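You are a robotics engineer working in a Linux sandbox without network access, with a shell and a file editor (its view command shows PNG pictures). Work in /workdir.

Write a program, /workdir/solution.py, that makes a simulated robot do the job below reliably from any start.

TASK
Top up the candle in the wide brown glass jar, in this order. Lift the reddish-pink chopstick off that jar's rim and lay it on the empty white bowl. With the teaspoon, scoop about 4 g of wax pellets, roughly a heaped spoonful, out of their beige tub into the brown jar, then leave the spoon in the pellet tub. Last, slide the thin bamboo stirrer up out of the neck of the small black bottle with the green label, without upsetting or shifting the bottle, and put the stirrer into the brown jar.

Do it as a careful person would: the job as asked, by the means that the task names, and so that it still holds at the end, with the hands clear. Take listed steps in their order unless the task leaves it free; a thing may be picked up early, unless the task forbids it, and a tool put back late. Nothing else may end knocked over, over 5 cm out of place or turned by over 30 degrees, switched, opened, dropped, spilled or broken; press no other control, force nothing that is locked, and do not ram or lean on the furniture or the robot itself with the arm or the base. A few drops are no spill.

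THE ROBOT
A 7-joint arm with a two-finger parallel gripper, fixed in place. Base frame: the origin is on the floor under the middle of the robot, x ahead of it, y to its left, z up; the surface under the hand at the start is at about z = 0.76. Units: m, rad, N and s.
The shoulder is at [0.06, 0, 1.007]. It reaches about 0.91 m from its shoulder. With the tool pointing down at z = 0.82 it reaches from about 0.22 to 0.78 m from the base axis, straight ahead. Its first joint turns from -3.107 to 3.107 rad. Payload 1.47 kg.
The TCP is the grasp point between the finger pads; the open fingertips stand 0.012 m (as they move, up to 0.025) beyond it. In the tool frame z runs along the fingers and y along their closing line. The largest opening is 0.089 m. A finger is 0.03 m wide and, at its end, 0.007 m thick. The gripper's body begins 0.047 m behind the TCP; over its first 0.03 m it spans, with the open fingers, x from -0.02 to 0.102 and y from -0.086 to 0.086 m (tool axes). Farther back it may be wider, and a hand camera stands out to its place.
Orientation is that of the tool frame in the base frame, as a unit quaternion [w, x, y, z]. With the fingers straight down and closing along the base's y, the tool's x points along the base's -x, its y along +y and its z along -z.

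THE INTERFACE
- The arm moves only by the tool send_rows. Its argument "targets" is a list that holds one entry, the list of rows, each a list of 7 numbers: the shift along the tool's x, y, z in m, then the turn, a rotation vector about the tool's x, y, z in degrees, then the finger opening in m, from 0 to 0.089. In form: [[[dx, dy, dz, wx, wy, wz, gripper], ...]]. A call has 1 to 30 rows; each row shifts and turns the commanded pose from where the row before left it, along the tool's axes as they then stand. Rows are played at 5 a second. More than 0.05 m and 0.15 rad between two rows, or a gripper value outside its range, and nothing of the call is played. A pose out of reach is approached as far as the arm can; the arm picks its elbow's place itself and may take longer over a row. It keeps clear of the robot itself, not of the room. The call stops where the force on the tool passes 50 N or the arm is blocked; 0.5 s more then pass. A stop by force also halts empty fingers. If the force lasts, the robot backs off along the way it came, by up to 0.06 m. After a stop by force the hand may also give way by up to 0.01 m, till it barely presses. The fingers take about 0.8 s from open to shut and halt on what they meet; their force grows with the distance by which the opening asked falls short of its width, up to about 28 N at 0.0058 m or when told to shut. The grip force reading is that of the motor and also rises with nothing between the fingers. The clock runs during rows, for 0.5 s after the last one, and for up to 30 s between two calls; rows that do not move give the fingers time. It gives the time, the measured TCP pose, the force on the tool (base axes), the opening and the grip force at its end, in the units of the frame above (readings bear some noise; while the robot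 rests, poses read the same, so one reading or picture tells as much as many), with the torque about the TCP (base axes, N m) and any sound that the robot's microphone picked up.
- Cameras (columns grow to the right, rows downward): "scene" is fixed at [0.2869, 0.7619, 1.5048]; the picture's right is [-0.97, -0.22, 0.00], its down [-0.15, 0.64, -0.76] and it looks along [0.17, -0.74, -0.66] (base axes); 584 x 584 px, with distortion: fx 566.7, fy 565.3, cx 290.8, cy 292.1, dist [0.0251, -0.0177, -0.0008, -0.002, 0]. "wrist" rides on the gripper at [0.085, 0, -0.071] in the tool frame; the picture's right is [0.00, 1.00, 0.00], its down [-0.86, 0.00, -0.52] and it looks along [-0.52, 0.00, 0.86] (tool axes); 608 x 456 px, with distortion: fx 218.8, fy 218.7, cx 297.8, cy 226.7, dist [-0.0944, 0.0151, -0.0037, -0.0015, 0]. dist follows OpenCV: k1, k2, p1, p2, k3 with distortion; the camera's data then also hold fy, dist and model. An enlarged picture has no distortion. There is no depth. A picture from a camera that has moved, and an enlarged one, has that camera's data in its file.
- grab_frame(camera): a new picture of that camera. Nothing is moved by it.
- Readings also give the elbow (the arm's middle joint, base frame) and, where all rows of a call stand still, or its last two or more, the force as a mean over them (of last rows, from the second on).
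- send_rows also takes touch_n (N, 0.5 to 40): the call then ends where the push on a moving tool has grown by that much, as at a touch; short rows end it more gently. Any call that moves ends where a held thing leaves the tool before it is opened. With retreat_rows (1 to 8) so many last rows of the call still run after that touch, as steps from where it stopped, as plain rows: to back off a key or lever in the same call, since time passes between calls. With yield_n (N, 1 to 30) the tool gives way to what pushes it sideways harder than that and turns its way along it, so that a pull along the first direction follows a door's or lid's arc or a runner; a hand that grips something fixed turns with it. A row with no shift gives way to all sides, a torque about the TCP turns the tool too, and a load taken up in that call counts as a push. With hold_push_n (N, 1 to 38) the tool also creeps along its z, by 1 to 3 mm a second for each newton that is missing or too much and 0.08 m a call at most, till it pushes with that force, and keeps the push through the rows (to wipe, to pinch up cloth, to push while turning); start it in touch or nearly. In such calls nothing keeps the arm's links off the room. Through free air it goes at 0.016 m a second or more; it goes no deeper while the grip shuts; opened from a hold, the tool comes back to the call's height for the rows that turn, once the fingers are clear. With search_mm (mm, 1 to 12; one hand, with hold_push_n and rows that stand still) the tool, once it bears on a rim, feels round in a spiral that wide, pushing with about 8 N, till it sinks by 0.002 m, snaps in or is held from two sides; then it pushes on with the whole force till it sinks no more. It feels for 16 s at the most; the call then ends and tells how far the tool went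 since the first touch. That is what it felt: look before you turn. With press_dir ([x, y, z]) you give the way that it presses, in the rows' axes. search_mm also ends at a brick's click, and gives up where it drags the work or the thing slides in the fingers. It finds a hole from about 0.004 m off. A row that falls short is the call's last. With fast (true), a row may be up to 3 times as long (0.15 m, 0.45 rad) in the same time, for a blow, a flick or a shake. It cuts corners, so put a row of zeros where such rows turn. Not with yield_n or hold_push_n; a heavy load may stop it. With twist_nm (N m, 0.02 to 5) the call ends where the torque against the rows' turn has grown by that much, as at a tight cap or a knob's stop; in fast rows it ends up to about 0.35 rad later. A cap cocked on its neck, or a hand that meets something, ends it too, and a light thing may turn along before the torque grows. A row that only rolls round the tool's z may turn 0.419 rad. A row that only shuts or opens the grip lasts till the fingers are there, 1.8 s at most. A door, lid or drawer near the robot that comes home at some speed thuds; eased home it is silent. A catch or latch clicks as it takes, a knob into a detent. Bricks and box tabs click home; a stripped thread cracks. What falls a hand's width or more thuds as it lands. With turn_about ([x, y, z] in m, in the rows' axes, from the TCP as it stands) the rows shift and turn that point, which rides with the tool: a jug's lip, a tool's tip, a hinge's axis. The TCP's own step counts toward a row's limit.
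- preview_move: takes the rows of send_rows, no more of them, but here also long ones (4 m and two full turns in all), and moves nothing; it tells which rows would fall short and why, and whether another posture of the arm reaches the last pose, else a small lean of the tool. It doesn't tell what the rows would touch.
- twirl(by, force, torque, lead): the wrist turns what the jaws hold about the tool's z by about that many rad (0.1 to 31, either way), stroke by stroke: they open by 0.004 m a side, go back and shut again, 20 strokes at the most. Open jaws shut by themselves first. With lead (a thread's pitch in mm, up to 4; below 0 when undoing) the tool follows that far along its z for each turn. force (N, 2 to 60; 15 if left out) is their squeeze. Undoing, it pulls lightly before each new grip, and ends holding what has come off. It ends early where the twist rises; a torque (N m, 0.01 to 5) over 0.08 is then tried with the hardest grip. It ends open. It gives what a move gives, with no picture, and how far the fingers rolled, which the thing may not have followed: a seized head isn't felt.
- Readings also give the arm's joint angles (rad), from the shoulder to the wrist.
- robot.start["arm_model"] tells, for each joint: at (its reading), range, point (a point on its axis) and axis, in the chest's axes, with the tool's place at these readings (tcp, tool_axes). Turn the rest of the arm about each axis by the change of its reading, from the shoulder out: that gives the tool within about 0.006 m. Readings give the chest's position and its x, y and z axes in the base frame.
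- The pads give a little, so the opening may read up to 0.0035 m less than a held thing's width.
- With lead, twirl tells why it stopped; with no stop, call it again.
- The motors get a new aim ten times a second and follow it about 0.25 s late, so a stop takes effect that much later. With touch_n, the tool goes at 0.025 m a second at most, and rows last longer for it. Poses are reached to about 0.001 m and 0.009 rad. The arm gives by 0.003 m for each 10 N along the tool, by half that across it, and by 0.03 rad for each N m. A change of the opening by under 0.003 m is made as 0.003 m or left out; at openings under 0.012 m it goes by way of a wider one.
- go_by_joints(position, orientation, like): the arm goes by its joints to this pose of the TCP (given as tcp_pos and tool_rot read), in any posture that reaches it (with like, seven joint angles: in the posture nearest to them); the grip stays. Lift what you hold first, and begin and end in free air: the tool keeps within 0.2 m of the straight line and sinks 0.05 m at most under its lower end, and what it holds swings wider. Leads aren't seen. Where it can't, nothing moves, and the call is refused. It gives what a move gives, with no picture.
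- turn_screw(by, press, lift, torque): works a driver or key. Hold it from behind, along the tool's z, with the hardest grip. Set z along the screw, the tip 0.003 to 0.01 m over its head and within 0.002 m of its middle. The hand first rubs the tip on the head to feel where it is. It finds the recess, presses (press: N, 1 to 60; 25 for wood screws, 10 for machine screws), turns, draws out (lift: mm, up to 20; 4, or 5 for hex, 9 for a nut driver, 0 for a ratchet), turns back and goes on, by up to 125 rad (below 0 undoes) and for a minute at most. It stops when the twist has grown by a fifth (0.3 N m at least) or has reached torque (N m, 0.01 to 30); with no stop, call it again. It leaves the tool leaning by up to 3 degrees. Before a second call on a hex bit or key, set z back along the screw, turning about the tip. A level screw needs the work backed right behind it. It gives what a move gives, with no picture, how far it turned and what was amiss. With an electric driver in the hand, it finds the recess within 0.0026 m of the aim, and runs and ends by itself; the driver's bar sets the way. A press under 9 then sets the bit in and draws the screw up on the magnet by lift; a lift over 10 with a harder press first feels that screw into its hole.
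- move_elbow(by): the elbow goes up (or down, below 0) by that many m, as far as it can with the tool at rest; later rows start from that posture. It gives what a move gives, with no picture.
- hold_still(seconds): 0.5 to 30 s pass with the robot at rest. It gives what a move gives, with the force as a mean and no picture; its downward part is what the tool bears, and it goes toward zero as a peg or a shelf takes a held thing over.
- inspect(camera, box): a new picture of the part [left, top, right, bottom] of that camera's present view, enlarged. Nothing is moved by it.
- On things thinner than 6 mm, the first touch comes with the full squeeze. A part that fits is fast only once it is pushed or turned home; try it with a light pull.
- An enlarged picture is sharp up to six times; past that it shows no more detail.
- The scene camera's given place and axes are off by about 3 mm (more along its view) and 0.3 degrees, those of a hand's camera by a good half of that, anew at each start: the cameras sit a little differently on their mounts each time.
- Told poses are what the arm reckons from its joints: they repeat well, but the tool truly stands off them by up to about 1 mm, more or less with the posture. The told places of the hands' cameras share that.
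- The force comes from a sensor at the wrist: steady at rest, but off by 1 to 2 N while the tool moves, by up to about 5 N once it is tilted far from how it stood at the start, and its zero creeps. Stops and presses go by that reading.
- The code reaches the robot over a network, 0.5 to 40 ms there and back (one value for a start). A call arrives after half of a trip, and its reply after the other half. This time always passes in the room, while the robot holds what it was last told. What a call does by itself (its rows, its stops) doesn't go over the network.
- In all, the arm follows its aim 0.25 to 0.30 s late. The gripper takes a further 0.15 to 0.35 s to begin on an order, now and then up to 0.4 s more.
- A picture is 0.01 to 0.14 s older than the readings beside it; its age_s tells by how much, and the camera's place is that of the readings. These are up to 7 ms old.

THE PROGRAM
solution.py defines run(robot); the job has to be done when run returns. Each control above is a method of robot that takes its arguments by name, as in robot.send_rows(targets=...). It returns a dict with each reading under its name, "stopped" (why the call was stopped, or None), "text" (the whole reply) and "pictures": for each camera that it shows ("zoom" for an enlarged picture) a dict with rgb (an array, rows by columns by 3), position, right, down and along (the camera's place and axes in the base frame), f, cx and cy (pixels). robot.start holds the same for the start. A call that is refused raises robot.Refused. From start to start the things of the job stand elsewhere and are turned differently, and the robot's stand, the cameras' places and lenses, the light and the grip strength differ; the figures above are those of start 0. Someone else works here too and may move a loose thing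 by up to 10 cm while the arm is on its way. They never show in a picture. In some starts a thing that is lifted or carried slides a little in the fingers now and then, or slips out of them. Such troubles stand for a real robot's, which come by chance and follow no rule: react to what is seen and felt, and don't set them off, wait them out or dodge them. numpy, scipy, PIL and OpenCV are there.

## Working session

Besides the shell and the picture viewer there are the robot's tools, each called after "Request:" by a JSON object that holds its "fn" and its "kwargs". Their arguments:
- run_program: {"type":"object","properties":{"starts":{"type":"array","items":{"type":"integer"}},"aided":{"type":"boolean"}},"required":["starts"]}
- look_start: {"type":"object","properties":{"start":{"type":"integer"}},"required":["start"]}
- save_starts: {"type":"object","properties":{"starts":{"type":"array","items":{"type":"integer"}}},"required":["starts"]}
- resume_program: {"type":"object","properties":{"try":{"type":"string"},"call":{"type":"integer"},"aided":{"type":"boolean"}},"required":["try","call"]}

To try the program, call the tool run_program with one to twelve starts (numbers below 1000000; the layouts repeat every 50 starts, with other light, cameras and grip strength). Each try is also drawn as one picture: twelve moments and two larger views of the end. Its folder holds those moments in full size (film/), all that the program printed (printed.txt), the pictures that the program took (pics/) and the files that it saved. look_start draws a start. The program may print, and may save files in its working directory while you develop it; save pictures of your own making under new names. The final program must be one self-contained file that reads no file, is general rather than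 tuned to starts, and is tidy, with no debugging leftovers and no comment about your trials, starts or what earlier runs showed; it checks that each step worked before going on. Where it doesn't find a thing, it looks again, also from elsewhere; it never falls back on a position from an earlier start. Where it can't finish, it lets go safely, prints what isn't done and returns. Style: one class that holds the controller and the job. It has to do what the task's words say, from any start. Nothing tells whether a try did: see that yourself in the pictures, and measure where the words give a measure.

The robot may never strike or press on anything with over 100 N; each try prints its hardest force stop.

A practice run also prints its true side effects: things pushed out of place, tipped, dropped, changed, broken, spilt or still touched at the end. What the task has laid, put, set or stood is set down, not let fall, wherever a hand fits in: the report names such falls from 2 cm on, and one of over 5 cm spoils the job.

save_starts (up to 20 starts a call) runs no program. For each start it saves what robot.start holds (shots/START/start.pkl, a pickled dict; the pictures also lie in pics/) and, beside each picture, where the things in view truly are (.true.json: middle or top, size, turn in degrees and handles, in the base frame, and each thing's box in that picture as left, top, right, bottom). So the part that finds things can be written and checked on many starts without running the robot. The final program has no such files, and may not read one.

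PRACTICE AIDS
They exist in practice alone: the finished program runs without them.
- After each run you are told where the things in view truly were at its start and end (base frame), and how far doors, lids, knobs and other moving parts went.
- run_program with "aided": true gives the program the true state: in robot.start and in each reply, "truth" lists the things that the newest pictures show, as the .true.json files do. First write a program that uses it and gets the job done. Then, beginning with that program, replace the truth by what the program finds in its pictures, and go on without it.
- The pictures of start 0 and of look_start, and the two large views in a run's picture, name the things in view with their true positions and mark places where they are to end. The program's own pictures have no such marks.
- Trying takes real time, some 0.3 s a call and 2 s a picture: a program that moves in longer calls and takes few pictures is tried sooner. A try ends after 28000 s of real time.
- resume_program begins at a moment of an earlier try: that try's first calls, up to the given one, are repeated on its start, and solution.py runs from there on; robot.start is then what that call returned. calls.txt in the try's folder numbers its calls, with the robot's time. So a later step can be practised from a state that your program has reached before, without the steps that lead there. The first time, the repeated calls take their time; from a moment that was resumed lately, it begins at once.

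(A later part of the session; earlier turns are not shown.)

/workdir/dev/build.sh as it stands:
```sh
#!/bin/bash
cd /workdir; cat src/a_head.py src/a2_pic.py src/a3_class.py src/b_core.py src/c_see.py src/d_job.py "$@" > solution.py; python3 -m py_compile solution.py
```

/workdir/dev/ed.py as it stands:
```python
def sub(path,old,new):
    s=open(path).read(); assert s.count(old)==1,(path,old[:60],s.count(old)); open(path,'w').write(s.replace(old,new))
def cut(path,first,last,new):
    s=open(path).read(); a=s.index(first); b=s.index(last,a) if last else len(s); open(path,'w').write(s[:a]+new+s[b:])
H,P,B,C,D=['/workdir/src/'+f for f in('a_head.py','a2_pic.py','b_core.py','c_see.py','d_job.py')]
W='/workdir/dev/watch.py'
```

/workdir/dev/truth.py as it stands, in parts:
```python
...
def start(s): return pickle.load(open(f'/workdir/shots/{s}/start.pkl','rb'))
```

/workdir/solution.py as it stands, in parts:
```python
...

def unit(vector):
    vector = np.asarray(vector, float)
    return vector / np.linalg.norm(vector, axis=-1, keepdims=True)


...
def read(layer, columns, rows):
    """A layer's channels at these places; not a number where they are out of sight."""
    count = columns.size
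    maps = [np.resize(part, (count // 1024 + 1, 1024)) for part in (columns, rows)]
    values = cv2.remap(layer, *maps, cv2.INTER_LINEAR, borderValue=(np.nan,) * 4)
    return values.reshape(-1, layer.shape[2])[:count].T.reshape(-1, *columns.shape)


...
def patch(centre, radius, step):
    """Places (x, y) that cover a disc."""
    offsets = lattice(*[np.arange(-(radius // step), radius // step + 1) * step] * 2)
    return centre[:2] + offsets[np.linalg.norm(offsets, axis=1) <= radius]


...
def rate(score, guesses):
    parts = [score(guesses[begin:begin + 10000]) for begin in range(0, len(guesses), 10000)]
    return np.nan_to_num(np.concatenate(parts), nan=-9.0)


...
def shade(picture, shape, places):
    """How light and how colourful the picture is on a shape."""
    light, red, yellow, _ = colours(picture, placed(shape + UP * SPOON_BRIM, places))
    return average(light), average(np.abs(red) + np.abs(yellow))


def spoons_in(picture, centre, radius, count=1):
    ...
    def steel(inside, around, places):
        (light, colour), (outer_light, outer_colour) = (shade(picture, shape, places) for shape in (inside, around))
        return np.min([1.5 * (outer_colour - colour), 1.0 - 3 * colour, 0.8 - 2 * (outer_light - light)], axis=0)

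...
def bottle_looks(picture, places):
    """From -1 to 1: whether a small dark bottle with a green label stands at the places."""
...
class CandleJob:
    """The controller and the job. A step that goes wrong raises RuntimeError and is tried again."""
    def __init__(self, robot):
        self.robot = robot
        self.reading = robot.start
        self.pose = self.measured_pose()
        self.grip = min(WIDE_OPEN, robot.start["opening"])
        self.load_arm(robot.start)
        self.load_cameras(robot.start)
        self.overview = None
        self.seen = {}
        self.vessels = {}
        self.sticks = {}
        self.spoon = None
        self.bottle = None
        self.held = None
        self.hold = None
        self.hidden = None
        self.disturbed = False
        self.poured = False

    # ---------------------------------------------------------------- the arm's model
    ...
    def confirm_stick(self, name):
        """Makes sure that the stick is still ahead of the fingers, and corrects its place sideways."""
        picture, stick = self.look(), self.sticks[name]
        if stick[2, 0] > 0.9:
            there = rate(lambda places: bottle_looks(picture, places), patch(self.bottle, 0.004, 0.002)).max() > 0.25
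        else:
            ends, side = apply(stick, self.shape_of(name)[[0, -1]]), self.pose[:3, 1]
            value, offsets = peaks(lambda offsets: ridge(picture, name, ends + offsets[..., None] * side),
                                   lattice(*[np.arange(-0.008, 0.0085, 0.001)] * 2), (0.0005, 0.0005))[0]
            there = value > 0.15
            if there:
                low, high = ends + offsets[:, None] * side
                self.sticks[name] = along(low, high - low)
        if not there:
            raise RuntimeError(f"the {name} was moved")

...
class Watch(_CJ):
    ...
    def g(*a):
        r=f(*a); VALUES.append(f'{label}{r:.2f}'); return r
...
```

Request:
{"fn": "run_program", "kwargs": {"starts": [47,48,49,36,30,29], "aided": true}}

```text
start 47: the program ran to its end; ended at 71 s after 36 calls; force stops 0; side effects: spilled 4 ml or g; spoon is still touched; something was spilt; picture: runs/024_start47/film.png
truly, at the start (base frame, m): rosewood chopstick middle [0.652, -0.234, 0.843], turned 77.0 degrees; weighing bowl middle [0.676, -0.449, 0.788], turned -95.0 degrees; teaspoon middle [0.403, 0.043, 0.767], turned -66.0 degrees; wax pellet tub middle [0.408, -0.315, 0.804], turned -134.0 degrees; amber candle jar middle [0.659, -0.257, 0.817], turned -90.0 degrees; bamboo stirrer middle [0.812, -0.036, 0.838], turned 78.0 degrees; oil bottle middle [0.813, -0.03, 0.79], turned -102.0 degrees; lighter key middle [0.575, 0.312, 0.78], slid to -0.0 (shut 0.0, open 0.004); candle lighter middle [0.575, 0.287, 0.769], turned -90.0 degrees
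truly, at the end (base frame, m): rosewood chopstick middle [0.652, -0.234, 0.843], turned 77.0 degrees; weighing bowl middle [0.676, -0.449, 0.788], turned -95.0 degrees; teaspoon middle [0.528, -0.235, 0.891], turned -78.0 degrees; wax pellet tub middle [0.408, -0.317, 0.804], turned -134.0 degrees; amber candle jar middle [0.659, -0.257, 0.817], turned -90.0 degrees; bamboo stirrer middle [0.812, -0.036, 0.838], turned 78.0 degrees; oil bottle middle [0.813, -0.03, 0.79], turned -102.0 degrees; rose petal middle [0.579, -0.146, 0.763], turned 8.0 degrees; rose petal middle [0.614, -0.159, 0.763], turned -119.0 degrees; rose petal middle [0.612, -0.151, 0.763], turned 11.0 degrees; rose petal middle [0.594, -0.133, 0.763], turned 6.0 degrees; rose petal middle [0.621, -0.146, 0.763], turned -80.0 degrees; rose petal middle [0.637, -0.152, 0.763], turned -57.0 degrees; rose bud middle [0.706, -0.165, 0.766], turned 105.0 degrees; rose bud middle [0.721, -0.171, 0.767], turned 12.0 degrees; rose bud middle [0.722, -0.155, 0.769], turned 39.0 degrees
truly, parts that move: lighter key slides from 0 (shut) to 4 (open) mm: -0 at the start, -0 to -0 on the way, -0 at the end
h0.63 h0.62

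start 48: the program ran to its end; ended at 72 s after 42 calls; force stops 0; side effects: spilled 4 ml or g; spoon is still touched; something was spilt; picture: runs/024_start48/film.png
truly, at the start (base frame, m): rosewood chopstick middle [0.652, -0.334, 0.843], turned 77.0 degrees; weighing bowl middle [0.545, -0.526, 0.788], turned -49.0 degrees; teaspoon middle [0.484, 0.021, 0.767], turned 52.0 degrees; wax pellet tub middle [0.36, -0.233, 0.804], turned 133.0 degrees; amber candle jar middle [0.659, -0.357, 0.817], turned -90.0 degrees; bamboo stirrer middle [0.812, -0.136, 0.838], turned 78.0 degrees; oil bottle middle [0.813, -0.13, 0.79], turned -102.0 degrees
truly, at the end (base frame, m): rosewood chopstick middle [0.652, -0.334, 0.843], turned 77.0 degrees; weighing bowl middle [0.545, -0.526, 0.788], turned -49.0 degrees; teaspoon middle [0.513, -0.243, 0.888], turned -86.0 degrees; wax pellet tub middle [0.36, -0.233, 0.804], turned 133.0 degrees; amber candle jar middle [0.659, -0.357, 0.817], turned -90.0 degrees; bamboo stirrer middle [0.812, -0.136, 0.838], turned 78.0 degrees; oil bottle middle [0.813, -0.13, 0.79], turned -102.0 degrees; rose petal middle [0.586, -0.243, 0.763], turned 5.0 degrees; rose petal middle [0.594, -0.233, 0.763], turned 6.0 degrees; rose petal middle [0.607, -0.236, 0.762], turned -170.0 degrees; rose petal middle [0.612, -0.251, 0.763], turned 11.0 degrees; rose petal middle [0.614, -0.259, 0.763], turned -119.0 degrees; rose petal middle [0.621, -0.246, 0.763], turned -80.0 degrees; rose petal middle [0.637, -0.252, 0.763], turned -57.0 degrees; rose petal middle [0.671, -0.293, 0.762], turned 7.0 degrees; rose petal middle [0.674, -0.159, 0.763], turned -102.0 degrees
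truly, parts that move: lighter key slides from 0 (shut) to 4 (open) mm: -0 at the start, -0 to -0 on the way, -0 at the end; kitchen scale tare button slides from 0 (shut) to 2 (open) mm: -0 at the start, -0 to -0 on the way, -0 at the end
   [3] refused go_by_joints: it found no way there; nothing moved
   [28] slid [5.500e-03 1.625e+01]
h0.58 h0.71 h0.69

start 49: the program ran to its end; ended at 70 s after 36 calls; force stops 0; side effects: spilled 4 ml or g; spoon is still touched; something was spilt; picture: runs/024_start49/film.png
truly, at the start (base frame, m): rosewood chopstick middle [0.234, 0.652, 0.843], turned 168.0 degrees; weighing bowl middle [0.429, 0.642, 0.788], turned -34.0 degrees; teaspoon middle [0.16, 0.406, 0.767], turned 60.0 degrees; wax pellet tub middle [0.419, 0.387, 0.804], turned -174.0 degrees; amber candle jar middle [0.257, 0.659, 0.817], turned 0.0 degrees; bamboo stirrer middle [0.035, 0.812, 0.838], turned 168.0 degrees; oil bottle middle [0.029, 0.813, 0.79], turned -12.0 degrees
truly, at the end (base frame, m): rosewood chopstick middle [0.234, 0.652, 0.843], turned 168.0 degrees; weighing bowl middle [0.429, 0.642, 0.788], turned -34.0 degrees; teaspoon middle [0.285, 0.512, 0.887], turned 19.0 degrees; wax pellet tub middle [0.423, 0.389, 0.804], turned -173.0 degrees; amber candle jar middle [0.257, 0.659, 0.817], turned 0.0 degrees; bamboo stirrer middle [0.035, 0.812, 0.838], turned 168.0 degrees; oil bottle middle [0.029, 0.813, 0.79], turned -12.0 degrees; rose petal middle [0.146, 0.579, 0.763], turned 98.0 degrees; rose petal middle [0.151, 0.612, 0.763], turned 101.0 degrees; rose petal middle [0.132, 0.594, 0.763], turned 96.0 degrees; rose petal middle [0.145, 0.621, 0.763], turned 10.0 degrees; rose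 petal middle [0.152, 0.637, 0.763], turned 33.0 degrees; rose petal middle [0.192, 0.671, 0.762], turned 97.0 degrees; rose bud middle [0.175, 0.701, 0.765], turned 11.0 degrees; rose bud middle [0.188, 0.71, 0.765], turned 12.0 degrees; rose bud middle [0.164, 0.706, 0.766], turned -165.0 degrees
   [30] MOVED tub [0.419, 0.387, 0.804] -174.0 -> [0.423, 0.389, 0.804] -173.0 tilt 0 tcp [0.398, 0.3799, 0.8696]
h0.64 h0.65

start 36: the program ran to its end; ended at 78 s after 41 calls; force stops 0; side effects: spilled 4 ml or g; spoon is still touched; something was spilt; picture: runs/024_start36/film.png
truly, at the start (base frame, m): rosewood chopstick middle [0.602, -0.284, 0.843], turned 77.0 degrees; weighing bowl middle [0.527, -0.492, 0.788], turned 115.0 degrees; teaspoon middle [0.484, 0.047, 0.767], turned -164.0 degrees; wax pellet tub middle [0.261, -0.111, 0.804], turned 177.0 degrees; amber candle jar middle [0.609, -0.307, 0.817], turned -90.0 degrees; bamboo stirrer middle [0.762, -0.086, 0.838], turned 78.0 degrees; oil bottle middle [0.763, -0.08, 0.79], turned -102.0 degrees; rose petal middle [0.529, -0.196, 0.763], turned 8.0 degrees; rose petal middle [0.564, -0.209, 0.763], turned -119.0 degrees; rose petal middle [0.562, -0.201, 0.763], turned 11.0 degrees; rose petal middle [0.544, -0.182, 0.763], turned 6.0 degrees; rose petal middle [0.571, -0.195, 0.763], turned -80.0 degrees
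truly, at the end (base frame, m): rosewood chopstick middle [0.602, -0.284, 0.843], turned 77.0 degrees; weighing bowl middle [0.527, -0.492, 0.788], turned 115.0 degrees; teaspoon middle [0.434, -0.158, 0.892], turned -84.0 degrees; wax pellet tub middle [0.261, -0.111, 0.804], turned 177.0 degrees; amber candle jar middle [0.609, -0.307, 0.817], turned -90.0 degrees; bamboo stirrer middle [0.762, -0.086, 0.838], turned 78.0 degrees; oil bottle middle [0.763, -0.08, 0.79], turned -102.0 degrees; rose petal middle [0.529, -0.196, 0.763], turned 8.0 degrees; rose petal middle [0.544, -0.182, 0.763], turned 6.0 degrees; rose petal middle [0.557, -0.186, 0.762], turned -170.0 degrees; rose petal middle [0.565, -0.187, 0.762], turned -54.0 degrees; rose petal middle [0.562, -0.201, 0.763], turned 11.0 degrees; rose petal middle [0.564, -0.209, 0.763], turned -119.0 degrees; rose petal middle [0.571, -0.195, 0.763], turned -80.0 degrees; rose petal middle [0.587, -0.202, 0.763], turned -57.0 degrees; rose petal middle [0.624, -0.109, 0.763], turned -102.0 degrees
truly, parts that move: lighter key slides from 0 (shut) to 4 (open) mm: -0 at the start, -0 to -0 on the way, -0 at the end
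   [3] refused go_by_joints: it found no way there; nothing moved
   [4] refused go_by_joints: it found no way there; nothing moved
h0.58 h0.64

start 30: the program ran to its end; ended at 69 s after 38 calls; force stops 0; side effects: spilled 4 ml or g; spoon is still touched; something was spilt; picture: runs/024_start30/film.png
truly, at the start (base frame, m): rosewood chopstick middle [0.602, -0.284, 0.843], turned 77.0 degrees; weighing bowl middle [0.539, -0.464, 0.788], turned -102.0 degrees; teaspoon middle [0.362, -0.162, 0.767], turned -121.0 degrees; wax pellet tub middle [0.304, -0.358, 0.804], turned 134.0 degrees; amber candle jar middle [0.609, -0.307, 0.817], turned -90.0 degrees; bamboo stirrer middle [0.762, -0.086, 0.838], turned 78.0 degrees; oil bottle middle [0.763, -0.08, 0.79], turned -102.0 degrees; rose petal middle [0.529, -0.196, 0.763], turned 8.0 degrees
truly, at the end (base frame, m): rosewood chopstick middle [0.602, -0.284, 0.843], turned 77.0 degrees; weighing bowl middle [0.539, -0.464, 0.788], turned -102.0 degrees; teaspoon middle [0.413, -0.359, 0.891], turned 26.0 degrees; wax pellet tub middle [0.304, -0.358, 0.804], turned 134.0 degrees; amber candle jar middle [0.609, -0.307, 0.817], turned -90.0 degrees; bamboo stirrer middle [0.762, -0.086, 0.838], turned 78.0 degrees; oil bottle middle [0.763, -0.08, 0.79], turned -102.0 degrees; rose petal middle [0.529, -0.196, 0.763], turned 8.0 degrees; rose petal middle [0.562, -0.201, 0.763], turned 11.0 degrees; rose petal middle [0.587, -0.202, 0.763], turned -57.0 degrees; rose bud middle [0.651, -0.226, 0.765], turned -79.0 degrees; rose bud middle [0.66, -0.238, 0.765], turned -78.0 degrees; rose bud middle [0.656, -0.215, 0.766], turned 105.0 degrees; rose bud middle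 [0.676, -0.235, 0.767], turned -115.0 degrees; rose bud middle [0.671, -0.221, 0.767], turned 12.0 degrees; rose petal lid middle [0.675, -0.222, 0.763], turned -90.0 degrees
   [7] refused go_by_joints: it found no way there; nothing moved
   [8] refused go_by_joints: it found no way there; nothing moved
h0.61 h0.58

start 29: the program ran to its end; ended at 73 s after 39 calls; force stops 0; side effects: spilled 5 ml or g; spoon is still touched; something was spilt; picture: runs/024_start29/film.png
truly, at the start (base frame, m): rosewood chopstick middle [0.652, -0.284, 0.843], turned 77.0 degrees; weighing bowl middle [0.662, -0.474, 0.788], turned -74.0 degrees; teaspoon middle [0.338, 0.069, 0.767], turned 117.0 degrees; wax pellet tub middle [0.49, -0.509, 0.804], turned -6.0 degrees; amber candle jar middle [0.659, -0.307, 0.817], turned -90.0 degrees; bamboo stirrer middle [0.812, -0.086, 0.838], turned 78.0 degrees; oil bottle middle [0.813, -0.08, 0.79], turned -102.0 degrees
truly, at the end (base frame, m): rosewood chopstick middle [0.652, -0.284, 0.843], turned 77.0 degrees; weighing bowl middle [0.662, -0.474, 0.788], turned -74.0 degrees; teaspoon middle [0.531, -0.437, 0.89], turned 28.0 degrees; wax pellet tub middle [0.49, -0.509, 0.804], turned -6.0 degrees; amber candle jar middle [0.659, -0.307, 0.817], turned -90.0 degrees; bamboo stirrer middle [0.812, -0.086, 0.838], turned 78.0 degrees; oil bottle middle [0.813, -0.08, 0.79], turned -102.0 degrees; rose petal middle [0.614, -0.209, 0.763], turned -119.0 degrees; rose petal middle [0.579, -0.196, 0.763], turned 8.0 degrees; rose petal middle [0.612, -0.201, 0.763], turned 11.0 degrees; rose petal middle [0.637, -0.202, 0.763], turned -57.0 degrees; rose petal middle [0.621, -0.196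, 0.763], turned -80.0 degrees; rose petal middle [0.594, -0.183, 0.763], turned 6.0 degrees; rose petal middle [0.607, -0.186, 0.762], turned -170.0 degrees; rose bud middle [0.71, -0.238, 0.765], turned -78.0 degrees; rose bud middle [0.701, -0.226, 0.765], turned -79.0 degrees
truly, parts that move: lighter key slides from 0 (shut) to 4 (open) mm: -0 at the start, -0 to -0 on the way, -0 at the end
h0.57 h0.54
```

```bash
cd /workdir
cat > src/e_run.py <<'E'


def run(robot):
    CandleJob(robot).run()
E
cat > dev/lint.py <<'E'
import ast,re,builtins
s=open('/workdir/solution.py').read(); t=ast.parse(s)
defs=[n.name for n in ast.walk(t) if isinstance(n,ast.FunctionDef)]+[x.id for n in t.body if isinstance(n,ast.Assign) for x in n.targets]
print('unused',[d for d in defs if len(re.findall(r'\b'+d+r'\b',s))<2])
attrs={n.attr for n in ast.walk(t) if isinstance(n,ast.Attribute) and isinstance(n.value,ast.Name) and n.value.id=='self' and isinstance(n.ctx,ast.Store)}
loads={n.attr for n in ast.walk(t) if isinstance(n,ast.Attribute) and isinstance(n.value,ast.Name) and n.value.id=='self' and isinstance(n.ctx,ast.Load)}
print('never read',attrs-loads,'undefined attr',loads-attrs-set(defs))
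names={n.id for n in ast.walk(t) if isinstance(n,ast.Name) and isinstance(n.ctx,ast.Store)}|set(defs)|{a.arg for a in ast.walk(t) if isinstance(a,ast.arg)}|set(dir(builtins))|{'np','cv2','product','Rotation','CandleJob','trouble'}
print('undefined',{n.id for n in ast.walk(t) if isinstance(n,ast.Name)}-names)
for f in ast.walk(t):
    if isinstance(f,ast.FunctionDef):
        st={n.id for n in ast.walk(f) if isinstance(n,ast.Name) and isinstance(n.ctx,ast.Store)}|{a.arg for a in f.args.args}; ld={n.id for n in ast.walk(f) if isinstance(n,ast.Name) and isinstance(n.ctx,ast.Load)}
        if st-ld-{'_','self'}: print('unused local',f.name,st-ld-{'_','self'})
L=s.split('\n'); print('lines',len(L),'long',[(i+1,len(l)) for i,l in enumerate(L) if len(l)>115],'trailing',[i+1 for i,l in enumerate(L) if l!=l.rstrip()])
print('blank',[s[:m.start()].count('\n')+2 for m in re.finditer(r'\n\n\n+ |\n\n\n\n',s)],[s[:m.start()].count('\n')+2 for m in re.finditer(r'[^\n]\n\n?(def|class) ',s)])
E
dev/build.sh src/e_run.py; python3 dev/lint.py; grep -n "^class" -B4 -A4 solution.py; tail -12 solution.py; grep -n "# ----" -B2 solution.py | head -40
```

```text
unused ['__init__']
never read set() undefined attr set()
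undefined set()
lines 1402 long [(312, 116), (652, 117), (950, 117)] trailing []
blank [] [139, 475]
471-    piece = np.outer(stretch, (0.8, 0, 0.6)) + UP * (height + 0.003)
472-    rim = centre + circle(radius, 0, 360)[:, :2]
473-    places = np.vstack([np.c_[rim, np.arange(360) + askew] for askew in range(-40, 41, 4)])
474-    return ridge(picture, name, placed(piece, places), 20).max()
475:class CandleJob:
476-    """The controller and the job. A step that goes wrong raises RuntimeError and is tried again."""
477-
478-    def __init__(self, robot):
479-        self.robot = robot
                 ("leave the spoon in the tub", self.leave_spoon),
                 ("put the stirrer into the jar", self.move_stirrer)]
        while steps and self.attempt(*steps[0]):
            steps.pop(0)
        left = [task for task, _ in steps]
        if not self.attempt("clear the hand", self.clear_hand):
            left.append("clear the hand")
        print("Not done: " + "; ".join(left) + "." if left else "The job is done.")


def run(robot):
    CandleJob(robot).run()
136-
137-
138:# -------------------------------------------------------------------- reading pictures
--
495-        self.poured = False
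496-
497:    # ---------------------------------------------------------------- the arm's model
--
576-        return 0.15 < np.linalg.norm(place[:2] - self.shoulder[:2]) < 0.95
577-
578:    # ---------------------------------------------------------------- keeping clear
--
652-        return [min(options, key=lambda pose: abs(np.linalg.norm((pose[:3, 3] - self.shoulder)[:2]) - 0.45)), *poses]
653-
654:    # ---------------------------------------------------------------- moving
--
789-                return self.release()
790-        raise RuntimeError(f"there is no bare place for the {self.held}")
791:    # ---------------------------------------------------------------- looking
--
1018-        return best(lambda places: -np.ptp(colours(picture, placed(disc, places))[:3], axis=-1).sum(0),
1019-                    patch(self.bench, 0.35, 0.03), 30)
1020:    # ---------------------------------------------------------------- sticks
--
1133-            raise RuntimeError("the chopstick doesn't lie on the bowl")
1134-
1135:    # ---------------------------------------------------------------- the spoon
--
1281-            raise RuntimeError("the spoon doesn't lean in the tub")
1282-
1283:    # ---------------------------------------------------------------- the stirrer
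--
1358-            raise RuntimeError("the stirrer doesn't lean in the jar")
1359-
1360:    # ---------------------------------------------------------------- the job
```

```bash
cd /workdir; python3 - <<'E'
exec(open('dev/ed.py').read())
A='/workdir/src/a3_class.py'
def lead(path,n):
    s=open(path).read().lstrip('\n'); open(path,'w').write('\n'*n+s)
lead(A,2); lead(C,1); lead(D,1)
print(repr(open(A).read()))
sub(B,'''        self.overview = None
        self.seen = {}
        self.vessels = {}
        self.sticks = {}
        self.spoon = None
        self.bottle = None
        self.held = None
        self.hold = None
        self.hidden = None
        self.disturbed = False
        self.poured = False
''','''        self.overview = None    # the newest wide picture of the bench
        self.seen = {}          # where each thing was last seen
        self.vessels = {}       # the middles of bowl, tub and jar
        self.sticks = {}        # the frames of chopstick and stirrer
        self.spoon = None       # the frame of the spoon on the table
        self.bottle = None      # the middle of the stirrer's bottle
        self.held = None        # the name of the thing in the fingers
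        self.hold = None        # the tool's pose in that thing's frame
        self.hidden = None      # (vessel, held thing) where the vessel is in place but out of view
        self.disturbed = False  # whether the spoon was moved or has fallen
        self.poured = False     # whether the spoon was tipped over the jar
''')
sub(B,'''        return [min(options, key=lambda pose: abs(np.linalg.norm((pose[:3, 3] - self.shoulder)[:2]) - 0.45)), *poses]
''','''        beside = min(options, key=lambda pose: abs(np.linalg.norm((pose[:3, 3] - self.shoulder)[:2]) - 0.45))
        return [beside, *poses]
''')
sub(P,'''        (light, colour), (outer_light, outer_colour) = (shade(picture, shape, places) for shape in (inside, around))
''','''        light, colour = shade(picture, inside, places)
        outer_light, outer_colour = shade(picture, around, places)
''')
sub(C,'''            there = rate(lambda places: bottle_looks(picture, places), patch(self.bottle, 0.004, 0.002)).max() > 0.25
''','''            there = (bottle_looks(picture, patch(self.bottle, 0.004, 0.002)) > 0.25).any()
''')
sub(H,'''def unit(vector):''','''# -------------------------------------------------------------------- poses

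def unit(vector):''')
E
dev/build.sh src/e_run.py; python3 dev/lint.py; sed -n 474,486p solution.py; cp solution.py dev/final_1.py
```

```text
'\n\nclass CandleJob:\n    """The controller and the job. A step that goes wrong raises RuntimeError and is tried again."""\n\n'
unused ['__init__']
never read set() undefined attr set()
undefined set()
lines 1410 long [] trailing []
blank [] [74, 141]
    piece = np.outer(stretch, (0.8, 0, 0.6)) + UP * (height + 0.003)
    rim = centre + circle(radius, 0, 360)[:, :2]
    places = np.vstack([np.c_[rim, np.arange(360) + askew] for askew in range(-40, 41, 4)])
    return ridge(picture, name, placed(piece, places), 20).max()


class CandleJob:
    """The controller and the job. A step that goes wrong raises RuntimeError and is tried again."""

    def __init__(self, robot):
        self.robot = robot
        self.reading = robot.start
        self.pose = self.measured_pose()
```

Request:
{"fn": "run_program", "kwargs": {"starts": [1044,1015,1021,1024,1033,1007,1008,1047,1048,1049,1002,1041]}}

```text
start 1044: the program ran to its end; ended at 209 s after 135 calls; force stops 0; side effects: none; picture: runs/025_start1044/film.png
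truly, at the start (base frame, m): rosewood chopstick middle [0.602, 0.166, 0.843], turned 77.0 degrees; weighing bowl middle [0.699, -0.037, 0.788], turned -71.0 degrees; teaspoon middle [0.266, 0.232, 0.767], turned 122.0 degrees; wax pellet tub middle [0.304, 0.0, 0.804], turned -131.0 degrees; amber candle jar middle [0.609, 0.143, 0.817], turned -90.0 degrees; bamboo stirrer middle [0.762, 0.364, 0.838], turned 78.0 degrees; oil bottle middle [0.763, 0.37, 0.79], turned -102.0 degrees
truly, at the end (base frame, m): rosewood chopstick middle [0.691, -0.043, 0.82], turned -150.0 degrees; weighing bowl middle [0.699, -0.037, 0.788], turned -71.0 degrees; teaspoon middle [0.285, -0.007, 0.838], turned 15.0 degrees; wax pellet tub middle [0.305, -0.001, 0.804], turned -131.0 degrees; amber candle jar middle [0.609, 0.143, 0.817], turned -90.0 degrees; bamboo stirrer middle [0.611, 0.152, 0.811], turned -163.0 degrees; oil bottle middle [0.763, 0.371, 0.79], turned -102.0 degrees; rose petal middle [0.565, 0.241, 0.763], turned -119.0 degrees; rose petal middle [0.562, 0.249, 0.763], turned 11.0 degrees; rose petal middle [0.529, 0.254, 0.763], turned 8.0 degrees; rose petal middle [0.587, 0.248, 0.763], turned -57.0 degrees; rose petal middle [0.571, 0.255, 0.763], turned -80.0 degrees; rose petal middle [0.544, 0.268, 0.763], turned 6.0 degrees; rose bud middle [0.651, 0.224, 0.765], turned -79.0 degrees; dark chopstick middle [0.791, 0.188, 0.851], turned 45.0 degrees; rose bud middle [0.66, 0.212, 0.765], turned -78.0 degrees
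The job is done.

start 1015: the program ran to its end; ended at 205 s after 131 calls; force stops 0; side effects: none; picture: runs/025_start1015/film.png
truly, at the start (base frame, m): rosewood chopstick middle [0.234, 0.702, 0.843], turned 168.0 degrees; weighing bowl middle [0.418, 0.635, 0.788], turned 75.0 degrees; teaspoon middle [0.048, 0.348, 0.767], turned 2.0 degrees; wax pellet tub middle [0.257, 0.403, 0.804], turned 84.0 degrees; amber candle jar middle [0.257, 0.709, 0.817], turned 0.0 degrees; bamboo stirrer middle [0.035, 0.862, 0.838], turned 168.0 degrees; oil bottle middle [0.029, 0.863, 0.79], turned -12.0 degrees; rose petal middle [0.146, 0.629, 0.763], turned 98.0 degrees; rose petal middle [0.151, 0.662, 0.763], turned 101.0 degrees; rose petal middle [0.145, 0.671, 0.763], turned 10.0 degrees; rose petal middle [0.152, 0.687, 0.763], turned 33.0 degrees
truly, at the end (base frame, m): rosewood chopstick middle [0.419, 0.62, 0.82], turned -90.0 degrees; weighing bowl middle [0.418, 0.635, 0.788], turned 75.0 degrees; teaspoon middle [0.252, 0.382, 0.839], turned 75.0 degrees; wax pellet tub middle [0.258, 0.403, 0.804], turned 85.0 degrees; amber candle jar middle [0.257, 0.709, 0.817], turned 0.0 degrees; bamboo stirrer middle [0.265, 0.705, 0.811], turned -146.0 degrees; oil bottle middle [0.029, 0.863, 0.79], turned -12.0 degrees; rose petal middle [0.151, 0.662, 0.763], turned 101.0 degrees; rose petal middle [0.146, 0.629, 0.763], turned 98.0 degrees; rose petal middle [0.145, 0.671, 0.763], turned 10.0 degrees; rose petal middle [0.152, 0.687, 0.763], turned 33.0 degrees; rose petal middle [0.132, 0.644, 0.763], turned 96.0 degrees; rose bud middle [0.175, 0.751, 0.765], turned 11.0 degrees; rose bud middle [0.188, 0.76, 0.765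], turned 12.0 degrees; rose bud middle [0.164, 0.756, 0.766], turned -165.0 degrees; dark chopstick middle [0.212, 0.891, 0.851], turned 135.0 degrees
The job is done.

start 1021: the program ran to its end; ended at 216 s after 140 calls; force stops 0; side effects: none; picture: runs/025_start1021/film.png
truly, at the start (base frame, m): rosewood chopstick middle [0.652, -0.184, 0.843], turned 77.0 degrees; weighing bowl middle [0.709, -0.389, 0.788], turned -57.0 degrees; teaspoon middle [0.41, 0.164, 0.767], turned -53.0 degrees; wax pellet tub middle [0.351, -0.246, 0.804], turned -117.0 degrees; amber candle jar middle [0.659, -0.207, 0.817], turned -90.0 degrees; bamboo stirrer middle [0.812, 0.014, 0.838], turned 78.0 degrees; oil bottle middle [0.813, 0.02, 0.79], turned -102.0 degrees; rose petal middle [0.579, -0.096, 0.763], turned 8.0 degrees; rose petal middle [0.612, -0.101, 0.763], turned 11.0 degrees; rose petal middle [0.621, -0.096, 0.763], turned -80.0 degrees
truly, at the end (base frame, m): rosewood chopstick middle [0.699, -0.387, 0.82], turned 165.0 degrees; weighing bowl middle [0.709, -0.389, 0.788], turned -58.0 degrees; teaspoon middle [0.332, -0.239, 0.84], turned -19.0 degrees; wax pellet tub middle [0.352, -0.251, 0.804], turned -117.0 degrees; amber candle jar middle [0.659, -0.207, 0.817], turned -90.0 degrees; bamboo stirrer middle [0.658, -0.195, 0.812], turned -150.0 degrees; oil bottle middle [0.813, 0.021, 0.79], turned -102.0 degrees; rose petal middle [0.612, -0.101, 0.763], turned 11.0 degrees; rose petal middle [0.579, -0.096, 0.763], turned 8.0 degrees; rose petal middle [0.621, -0.096, 0.763], turned -80.0 degrees; rose petal middle [0.637, -0.102, 0.763], turned -57.0 degrees; rose petal middle [0.594, -0.083, 0.763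], turned 6.0 degrees; rose bud middle [0.701, -0.126, 0.765], turned -79.0 degrees; rose bud middle [0.71, -0.138, 0.765], turned -78.0 degrees; rose bud middle [0.706, -0.115, 0.766], turned 105.0 degrees; dark chopstick middle [0.841, -0.162, 0.851], turned 45.0 degrees
truly, parts that move: lighter key slides from 0 (shut) to 4 (open) mm: -0 at the start, -0 to -0 on the way, -0 at the end
The job is done.

start 1024: the program ran to its end; ended at 244 s after 159 calls; force stops 0; side effects: none; picture: runs/025_start1024/film.png
truly, at the start (base frame, m): rosewood chopstick middle [0.234, 0.702, 0.843], turned 168.0 degrees; weighing bowl middle [0.421, 0.674, 0.788], turned 94.0 degrees; teaspoon middle [0.129, 0.385, 0.767], turned 37.0 degrees; wax pellet tub middle [0.313, 0.438, 0.804], turned 40.0 degrees; amber candle jar middle [0.257, 0.709, 0.817], turned 0.0 degrees; bamboo stirrer middle [0.035, 0.862, 0.838], turned 168.0 degrees; oil bottle middle [0.029, 0.863, 0.79], turned -12.0 degrees
truly, at the end (base frame, m): rosewood chopstick middle [0.423, 0.661, 0.82], turned -90.0 degrees; weighing bowl middle [0.421, 0.674, 0.788], turned 94.0 degrees; teaspoon middle [0.307, 0.418, 0.838], turned 77.0 degrees; wax pellet tub middle [0.313, 0.438, 0.804], turned 40.0 degrees; amber candle jar middle [0.257, 0.709, 0.817], turned 0.0 degrees; bamboo stirrer middle [0.247, 0.707, 0.811], turned -53.0 degrees; oil bottle middle [0.029, 0.863, 0.79], turned -12.0 degrees; rose petal middle [0.151, 0.662, 0.763], turned 101.0 degrees; rose petal middle [0.146, 0.629, 0.763], turned 98.0 degrees; rose petal middle [0.145, 0.671, 0.763], turned 10.0 degrees; rose petal middle [0.152, 0.687, 0.763], turned 33.0 degrees; rose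 petal middle [0.132, 0.644, 0.763], turned 96.0 degrees; rose bud middle [0.175, 0.751, 0.765], turned 11.0 degrees; rose bud middle [0.188, 0.76, 0.765], turned 12.0 degrees; rose bud middle [0.164, 0.756, 0.766], turned -165.0 degrees; dark chopstick middle [0.212, 0.891, 0.851], turned 135.0 degrees
Trying to spoon the pellets into the jar: the spoon was moved.
The job is done.

start 1033: the program ran to its end; ended at 209 s after 131 calls; force stops 0; side effects: none; picture: runs/025_start1033/film.png
truly, at the start (base frame, m): rosewood chopstick middle [0.234, 0.652, 0.843], turned 168.0 degrees; weighing bowl middle [0.431, 0.747, 0.788], turned 112.0 degrees; teaspoon middle [0.043, 0.336, 0.767], turned -157.0 degrees; wax pellet tub middle [0.427, 0.338, 0.804], turned 12.0 degrees; amber candle jar middle [0.257, 0.659, 0.817], turned 0.0 degrees; bamboo stirrer middle [0.035, 0.812, 0.838], turned 168.0 degrees; oil bottle middle [0.029, 0.813, 0.79], turned -12.0 degrees
truly, at the end (base frame, m): rosewood chopstick middle [0.436, 0.739, 0.82], turned -60.0 degrees; weighing bowl middle [0.431, 0.747, 0.788], turned 112.0 degrees; teaspoon middle [0.42, 0.319, 0.839], turned 74.0 degrees; wax pellet tub middle [0.427, 0.338, 0.804], turned 12.0 degrees; amber candle jar middle [0.257, 0.659, 0.817], turned 0.0 degrees; bamboo stirrer middle [0.261, 0.651, 0.811], turned 53.0 degrees; oil bottle middle [0.028, 0.813, 0.79], turned -11.0 degrees; rose petal middle [0.151, 0.612, 0.763], turned 101.0 degrees; rose petal middle [0.146, 0.579, 0.763], turned 98.0 degrees; rose petal middle [0.145, 0.621, 0.763], turned 10.0 degrees; rose petal middle [0.152, 0.637, 0.763], turned 33.0 degrees; rose petal middle [0.132, 0.594, 0.763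], turned 96.0 degrees; rose bud middle [0.175, 0.701, 0.765], turned 11.0 degrees; rose bud middle [0.188, 0.71, 0.765], turned 12.0 degrees; rose bud middle [0.164, 0.706, 0.766], turned -165.0 degrees; dark chopstick middle [0.212, 0.841, 0.851], turned 135.0 degrees
truly, parts that move: right table drawer slides from 0 (shut) to 320 (open) mm: 0 at the start, 0 to 0 on the way, 0 at the end
The job is done.

start 1007: the program ran to its end; ended at 214 s after 134 calls; force stops 0; side effects: none; picture: runs/025_start1007/film.png
truly, at the start (base frame, m): rosewood chopstick middle [0.602, -0.334, 0.843], turned 77.0 degrees; weighing bowl middle [0.681, -0.502, 0.788], turned -95.0 degrees; teaspoon middle [0.468, -0.061, 0.767], turned 172.0 degrees; wax pellet tub middle [0.402, -0.308, 0.804], turned -61.0 degrees; amber candle jar middle [0.609, -0.357, 0.817], turned -90.0 degrees; bamboo stirrer middle [0.762, -0.136, 0.838], turned 78.0 degrees; oil bottle middle [0.763, -0.13, 0.79], turned -102.0 degrees
truly, at the end (base frame, m): rosewood chopstick middle [0.67, -0.507, 0.82], turned -165.0 degrees; weighing bowl middle [0.681, -0.502, 0.788], turned -94.0 degrees; teaspoon middle [0.385, -0.298, 0.839], turned -32.0 degrees; wax pellet tub middle [0.402, -0.31, 0.804], turned -61.0 degrees; amber candle jar middle [0.609, -0.357, 0.817], turned -90.0 degrees; bamboo stirrer middle [0.602, -0.366, 0.812], turned 115.0 degrees; oil bottle middle [0.763, -0.13, 0.79], turned -102.0 degrees; rose petal middle [0.562, -0.251, 0.763], turned 11.0 degrees; rose petal middle [0.529, -0.246, 0.763], turned 8.0 degrees; rose petal middle [0.571, -0.245, 0.763], turned -80.0 degrees; rose petal middle [0.587, -0.252, 0.763],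 turned -57.0 degrees; rose petal middle [0.621, -0.293, 0.762], turned 7.0 degrees; rose petal middle [0.544, -0.232, 0.763], turned 6.0 degrees; rose bud middle [0.651, -0.276, 0.765], turned -79.0 degrees; rose bud middle [0.66, -0.288, 0.765], turned -78.0 degrees; rose bud middle [0.656, -0.265, 0.766], turned 105.0 degrees
truly, parts that move: lighter key slides from 0 (shut) to 4 (open) mm: -0 at the start, -0 to -0 on the way, -0 at the end
The job is done.

start 1008: the program ran to its end; ended at 205 s after 136 calls; force stops 0; side effects: none; picture: runs/025_start1008/film.png
truly, at the start (base frame, m): rosewood chopstick middle [0.602, 0.066, 0.843], turned 77.0 degrees; weighing bowl middle [0.717, -0.146, 0.788], turned -114.0 degrees; teaspoon middle [0.446, 0.024, 0.767], turned -99.0 degrees; wax pellet tub middle [0.388, -0.155, 0.804], turned -102.0 degrees; amber candle jar middle [0.609, 0.043, 0.817], turned -90.0 degrees; bamboo stirrer middle [0.762, 0.264, 0.838], turned 78.0 degrees; oil bottle middle [0.763, 0.27, 0.79], turned -102.0 degrees; rose petal middle [0.529, 0.154, 0.763], turned 8.0 degrees; rose petal middle [0.587, 0.148, 0.763], turned -57.0 degrees
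truly, at the end (base frame, m): rosewood chopstick middle [0.705, -0.153, 0.82], turned -150.0 degrees; weighing bowl middle [0.717, -0.146, 0.788], turned -114.0 degrees; teaspoon middle [0.365, -0.156, 0.838], turned 5.0 degrees; wax pellet tub middle [0.388, -0.156, 0.804], turned -102.0 degrees; amber candle jar middle [0.609, 0.043, 0.817], turned -90.0 degrees; bamboo stirrer middle [0.614, 0.051, 0.811], turned 176.0 degrees; oil bottle middle [0.763, 0.27, 0.79], turned -102.0 degrees; rose petal middle [0.562, 0.149, 0.763], turned 11.0 degrees; rose petal middle [0.529, 0.154, 0.763], turned 8.0 degrees; rose petal middle [0.587, 0.148, 0.763], turned -57.0 degrees; rose petal middle [0.571, 0.155, 0.763], turned -80.0 degrees; rose petal middle [0.544, 0.168, 0.763], turned 6.0 degrees; rose bud middle [0.651, 0.124, 0.765], turned -79.0 degrees; rose bud middle [0.66, 0.112, 0.765], turned -78.0 degrees; dark chopstick middle [0.791, 0.088, 0.851], turned 45.0 degrees; rose bud middle [0.656, 0.135, 0.766], turned 105.0 degrees
The job is done.

start 1047: the program ran to its end; ended at 202 s after 132 calls; force stops 0; side effects: none; picture: runs/025_start1047/film.png
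truly, at the start (base frame, m): rosewood chopstick middle [0.652, -0.234, 0.843], turned 77.0 degrees; weighing bowl middle [0.676, -0.449, 0.788], turned -95.0 degrees; teaspoon middle [0.403, 0.043, 0.767], turned -66.0 degrees; wax pellet tub middle [0.408, -0.315, 0.804], turned -134.0 degrees; amber candle jar middle [0.659, -0.257, 0.817], turned -90.0 degrees; bamboo stirrer middle [0.812, -0.036, 0.838], turned 78.0 degrees; oil bottle middle [0.813, -0.03, 0.79], turned -102.0 degrees
truly, at the end (base frame, m): rosewood chopstick middle [0.666, -0.449, 0.82], turned 180.0 degrees; weighing bowl middle [0.676, -0.449, 0.788], turned -95.0 degrees; teaspoon middle [0.391, -0.307, 0.838], turned -22.0 degrees; wax pellet tub middle [0.408, -0.315, 0.804], turned -134.0 degrees; amber candle jar middle [0.659, -0.257, 0.817], turned -90.0 degrees; bamboo stirrer middle [0.682, -0.261, 0.816], turned 108.0 degrees; oil bottle middle [0.813, -0.03, 0.79], turned -102.0 degrees; rose petal middle [0.612, -0.151, 0.763], turned 11.0 degrees; rose petal middle [0.579, -0.146, 0.763], turned 8.0 degrees; rose petal middle [0.621, -0.146, 0.763], turned -80.0 degrees; rose petal middle [0.637, -0.152, 0.763], turned -57.0 degrees; rose petal middle [0.671, -0.193, 0.762], turned 7.0 degrees; rose petal middle [0.594, -0.133, 0.763], turned 6.0 degrees; rose bud middle [0.701, -0.176, 0.765], turned -79.0 degrees; rose bud middle [0.71, -0.188, 0.765], turned -78.0 degrees; rose bud middle [0.706, -0.165, 0.766], turned 105.0 degrees
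truly, parts that move: lighter key slides from 0 (shut) to 4 (open) mm: -0 at the start, -0 to -0 on the way, -0 at the end
The job is done.

start 1048: the program ran to its end; ended at 204 s after 137 calls; force stops 0; side effects: none; picture: runs/025_start1048/film.png
truly, at the start (base frame, m): rosewood chopstick middle [0.652, -0.334, 0.843], turned 77.0 degrees; weighing bowl middle [0.545, -0.526, 0.788], turned -49.0 degrees; teaspoon middle [0.484, 0.021, 0.767], turned 52.0 degrees; wax pellet tub middle [0.36, -0.233, 0.804], turned 133.0 degrees; amber candle jar middle [0.659, -0.357, 0.817], turned -90.0 degrees; bamboo stirrer middle [0.812, -0.136, 0.838], turned 78.0 degrees; oil bottle middle [0.813, -0.13, 0.79], turned -102.0 degrees; rose petal middle [0.579, -0.246, 0.763], turned 8.0 degrees; rose petal middle [0.594, -0.233, 0.763], turned 6.0 degrees
truly, at the end (base frame, m): rosewood chopstick middle [0.536, -0.524, 0.82], turned 165.0 degrees; weighing bowl middle [0.545, -0.526, 0.788], turned -49.0 degrees; teaspoon middle [0.343, -0.225, 0.839], turned -24.0 degrees; wax pellet tub middle [0.36, -0.233, 0.804], turned 133.0 degrees; amber candle jar middle [0.659, -0.357, 0.817], turned -90.0 degrees; bamboo stirrer middle [0.656, -0.365, 0.812], turned 6.0 degrees; oil bottle middle [0.813, -0.13, 0.79], turned -102.0 degrees; rose petal middle [0.612, -0.251, 0.763], turned 11.0 degrees; rose petal middle [0.579, -0.246, 0.763], turned 8.0 degrees; rose petal middle [0.621, -0.246, 0.763], turned -80.0 degrees; rose petal middle [0.637, -0.252, 0.763], turned -57.0 degrees; rose petal middle [0.594, -0.233, 0.763], turned 6.0 degrees; rose bud middle [0.701, -0.276, 0.765], turned -79.0 degrees; rose bud middle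 [0.71, -0.288, 0.765], turned -78.0 degrees; rose bud middle [0.706, -0.265, 0.766], turned 105.0 degrees; dark chopstick middle [0.841, -0.312, 0.851], turned 45.0 degrees
truly, parts that move: lighter key slides from 0 (shut) to 4 (open) mm: -0 at the start, -0 to -0 on the way, -0 at the end; kitchen scale tare button slides from 0 (shut) to 2 (open) mm: -0 at the start, -0 to -0 on the way, -0 at the end
The job is done.

start 1049: the program ran to its end; ended at 240 s after 155 calls; force stops 0; side effects: none; picture: runs/025_start1049/film.png
truly, at the start (base frame, m): rosewood chopstick middle [0.234, 0.652, 0.843], turned 168.0 degrees; weighing bowl middle [0.429, 0.642, 0.788], turned -34.0 degrees; teaspoon middle [0.16, 0.406, 0.767], turned 60.0 degrees; wax pellet tub middle [0.419, 0.387, 0.804], turned -174.0 degrees; amber candle jar middle [0.257, 0.659, 0.817], turned 0.0 degrees; bamboo stirrer middle [0.035, 0.812, 0.838], turned 168.0 degrees; oil bottle middle [0.029, 0.813, 0.79], turned -12.0 degrees; rose petal middle [0.146, 0.579, 0.763], turned 98.0 degrees; rose petal middle [0.151, 0.612, 0.763], turned 101.0 degrees; rose petal middle [0.145, 0.621, 0.763], turned 10.0 degrees; rose petal middle [0.152, 0.637, 0.763], turned 33.0 degrees; rose petal middle [0.059, 0.674, 0.763], turned -12.0 degrees
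truly, at the end (base frame, m): rosewood chopstick middle [0.43, 0.632, 0.82], turned -90.0 degrees; weighing bowl middle [0.429, 0.642, 0.788], turned -33.0 degrees; teaspoon middle [0.412, 0.365, 0.838], turned 73.0 degrees; wax pellet tub middle [0.419, 0.387, 0.804], turned -174.0 degrees; amber candle jar middle [0.257, 0.659, 0.817], turned 0.0 degrees; bamboo stirrer middle [0.262, 0.673, 0.812], turned 179.0 degrees; oil bottle middle [0.029, 0.813, 0.79], turned -12.0 degrees; rose petal middle [0.151, 0.612, 0.763], turned 101.0 degrees; rose petal middle [0.146, 0.579, 0.763], turned 98.0 degrees; rose petal middle [0.145, 0.621, 0.763], turned 10.0 degrees; rose petal middle [0.152, 0.637, 0.763], turned 33.0 degrees; rose petal middle [0.132, 0.594, 0.763], turned 96.0 degrees; rose bud middle [0.175, 0.701, 0.765], turned 11.0 degrees; rose bud middle [0.188, 0.71, 0.765], turned 12.0 degrees; rose bud middle [0.164, 0.706, 0.766], turned -165.0 degrees; dark chopstick middle [0.212, 0.841, 0.851], turned 135.0 degrees
Trying to spoon the pellets into the jar: the spoon was moved.
The job is done.

start 1002: the program ran to its end; ended at 197 s after 130 calls; force stops 0; side effects: none; picture: runs/025_start1002/film.png
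truly, at the start (base frame, m): rosewood chopstick middle [0.234, 0.652, 0.843], turned 168.0 degrees; weighing bowl middle [0.429, 0.581, 0.788], turned 132.0 degrees; teaspoon middle [0.035, 0.518, 0.767], turned -30.0 degrees; wax pellet tub middle [0.22, 0.429, 0.804], turned 151.0 degrees; amber candle jar middle [0.257, 0.659, 0.817], turned 0.0 degrees; bamboo stirrer middle [0.035, 0.812, 0.838], turned 168.0 degrees; oil bottle middle [0.029, 0.813, 0.79], turned -12.0 degrees; rose petal middle [0.146, 0.579, 0.763], turned 98.0 degrees; rose petal middle [0.132, 0.594, 0.763], turned 96.0 degrees; rose petal middle [0.159, 0.614, 0.763], turned -29.0 degrees; rose petal middle [0.151, 0.612, 0.763], turned 101.0 degrees; rose petal middle [0.145, 0.621, 0.763], turned 10.0 degrees; rose petal middle [0.152, 0.637, 0.763], turned 33.0 degrees; rose petal middle [0.192, 0.671, 0.762], turned 97.0 degrees; rose bud middle [0.175, 0.701, 0.765], turned 11.0 degrees; rose bud middle [0.164, 0.706, 0.766], turned -165.0 degrees
truly, at the end (base frame, m): rosewood chopstick middle [0.43, 0.567, 0.82], turned -90.0 degrees; weighing bowl middle [0.429, 0.581, 0.788], turned 132.0 degrees; teaspoon middle [0.215, 0.408, 0.839], turned 74.0 degrees; wax pellet tub middle [0.225, 0.431, 0.804], turned 151.0 degrees; amber candle jar middle [0.257, 0.659, 0.817], turned 0.0 degrees; bamboo stirrer middle [0.265, 0.655, 0.811], turned -146.0 degrees; oil bottle middle [0.029, 0.813, 0.79], turned -12.0 degrees; rose petal middle [0.159, 0.614, 0.763], turned -29.0 degrees; rose petal middle [0.151, 0.612, 0.763], turned 101.0 degrees; rose petal middle [0.146, 0.579, 0.763], turned 98.0 degrees; rose petal middle [0.192, 0.671, 0.762], turned 97.0 degrees; rose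 petal middle [0.145, 0.621, 0.763], turned 10.0 degrees; rose petal middle [0.152, 0.637, 0.763], turned 33.0 degrees; rose petal middle [0.132, 0.594, 0.763], turned 96.0 degrees; rose bud middle [0.175, 0.701, 0.765], turned 11.0 degrees; rose bud middle [0.188, 0.71, 0.765], turned 12.0 degrees
The job is done.

start 1041: the program ran to its end; ended at 206 s after 130 calls; force stops 0; side effects: none; picture: runs/025_start1041/film.png
truly, at the start (base frame, m): rosewood chopstick middle [0.662, 0.332, 0.843], turned 123.0 degrees; weighing bowl middle [0.72, 0.115, 0.788], turned -163.0 degrees; teaspoon middle [0.271, 0.437, 0.767], turned 176.0 degrees; wax pellet tub middle [0.434, 0.094, 0.804], turned 107.0 degrees; amber candle jar middle [0.683, 0.32, 0.817], turned -45.0 degrees; bamboo stirrer middle [0.634, 0.585, 0.838], turned 123.0 degrees; oil bottle middle [0.631, 0.59, 0.79], turned -57.0 degrees
truly, at the end (base frame, m): rosewood chopstick middle [0.713, 0.107, 0.82], turned -135.0 degrees; weighing bowl middle [0.72, 0.115, 0.788], turned -163.0 degrees; teaspoon middle [0.411, 0.082, 0.839], turned 29.0 degrees; wax pellet tub middle [0.434, 0.094, 0.804], turned 107.0 degrees; amber candle jar middle [0.683, 0.32, 0.817], turned -45.0 degrees; bamboo stirrer middle [0.693, 0.325, 0.811], turned 142.0 degrees; oil bottle middle [0.631, 0.59, 0.79], turned -57.0 degrees; rose petal middle [0.575, 0.361, 0.763], turned 56.0 degrees; rose petal middle [0.548, 0.341, 0.763], turned 53.0 degrees; rose petal middle [0.577, 0.372, 0.763], turned -35.0 degrees; rose petal middle [0.593, 0.379, 0.763], turned -12.0 degrees; rose petal middle [0.549, 0.362, 0.763], turned 51.0 degrees; rose bud middle [0.655, 0.408, 0.765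], turned -34.0 degrees; rose bud middle [0.67, 0.404, 0.765], turned -33.0 degrees; rose bud middle [0.65, 0.418, 0.766], turned 150.0 degrees; dark chopstick middle [0.78, 0.48, 0.851], turned 90.0 degrees
truly, parts that move: lighter key slides from 0 (shut) to 4 (open) mm: -0 at the start, -0 to -0 on the way, -0 at the end
The job is done.
```

```bash
cd /workdir
ls runs/025_start1047 runs/025_start1047/film; ls runs/025_start1047/pics | tail -8; tail -3 runs/025_start1047/calls.txt | cut -c1-200; cat runs/025_start1047/pics/$(ls runs/025_start1047/pics | grep json | tail -1) | head -c 700
```

```text
runs/025_start1047:
calls.txt
film
film.png
pics
printed.txt
solution.py

runs/025_start1047/film:
00_0s.png
01_16s.png
02_28s.png
03_46s.png
04_65s.png
05_77s.png
06_94s.png
07_111s.png
08_133s.png
09_158s.png
10_176s.png
11_202s.png
139_wrist.json
139_wrist.png
147_wrist.json
147_wrist.png
158_wrist.json
158_wrist.png
160_wrist.json
160_wrist.png
130 201.1 s grab_frame
131 202.1 s go_by_joints
132 202.1 s grab_frame
{"position": [0.6606, -0.2564, 1.0906], "right": [-0.3951, -0.9186, -0.0013], "down": [-0.8524, 0.3662, 0.3731], "along": [-0.3422, 0.1486, -0.9278], "f": 218.8, "cx": 297.8, "cy": 226.7, "fy": 218.7, "dist": [-0.0944, 0.0151, -0.0037, -0.0015, 0], "model": "radial", "age_s": 0.035}
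```

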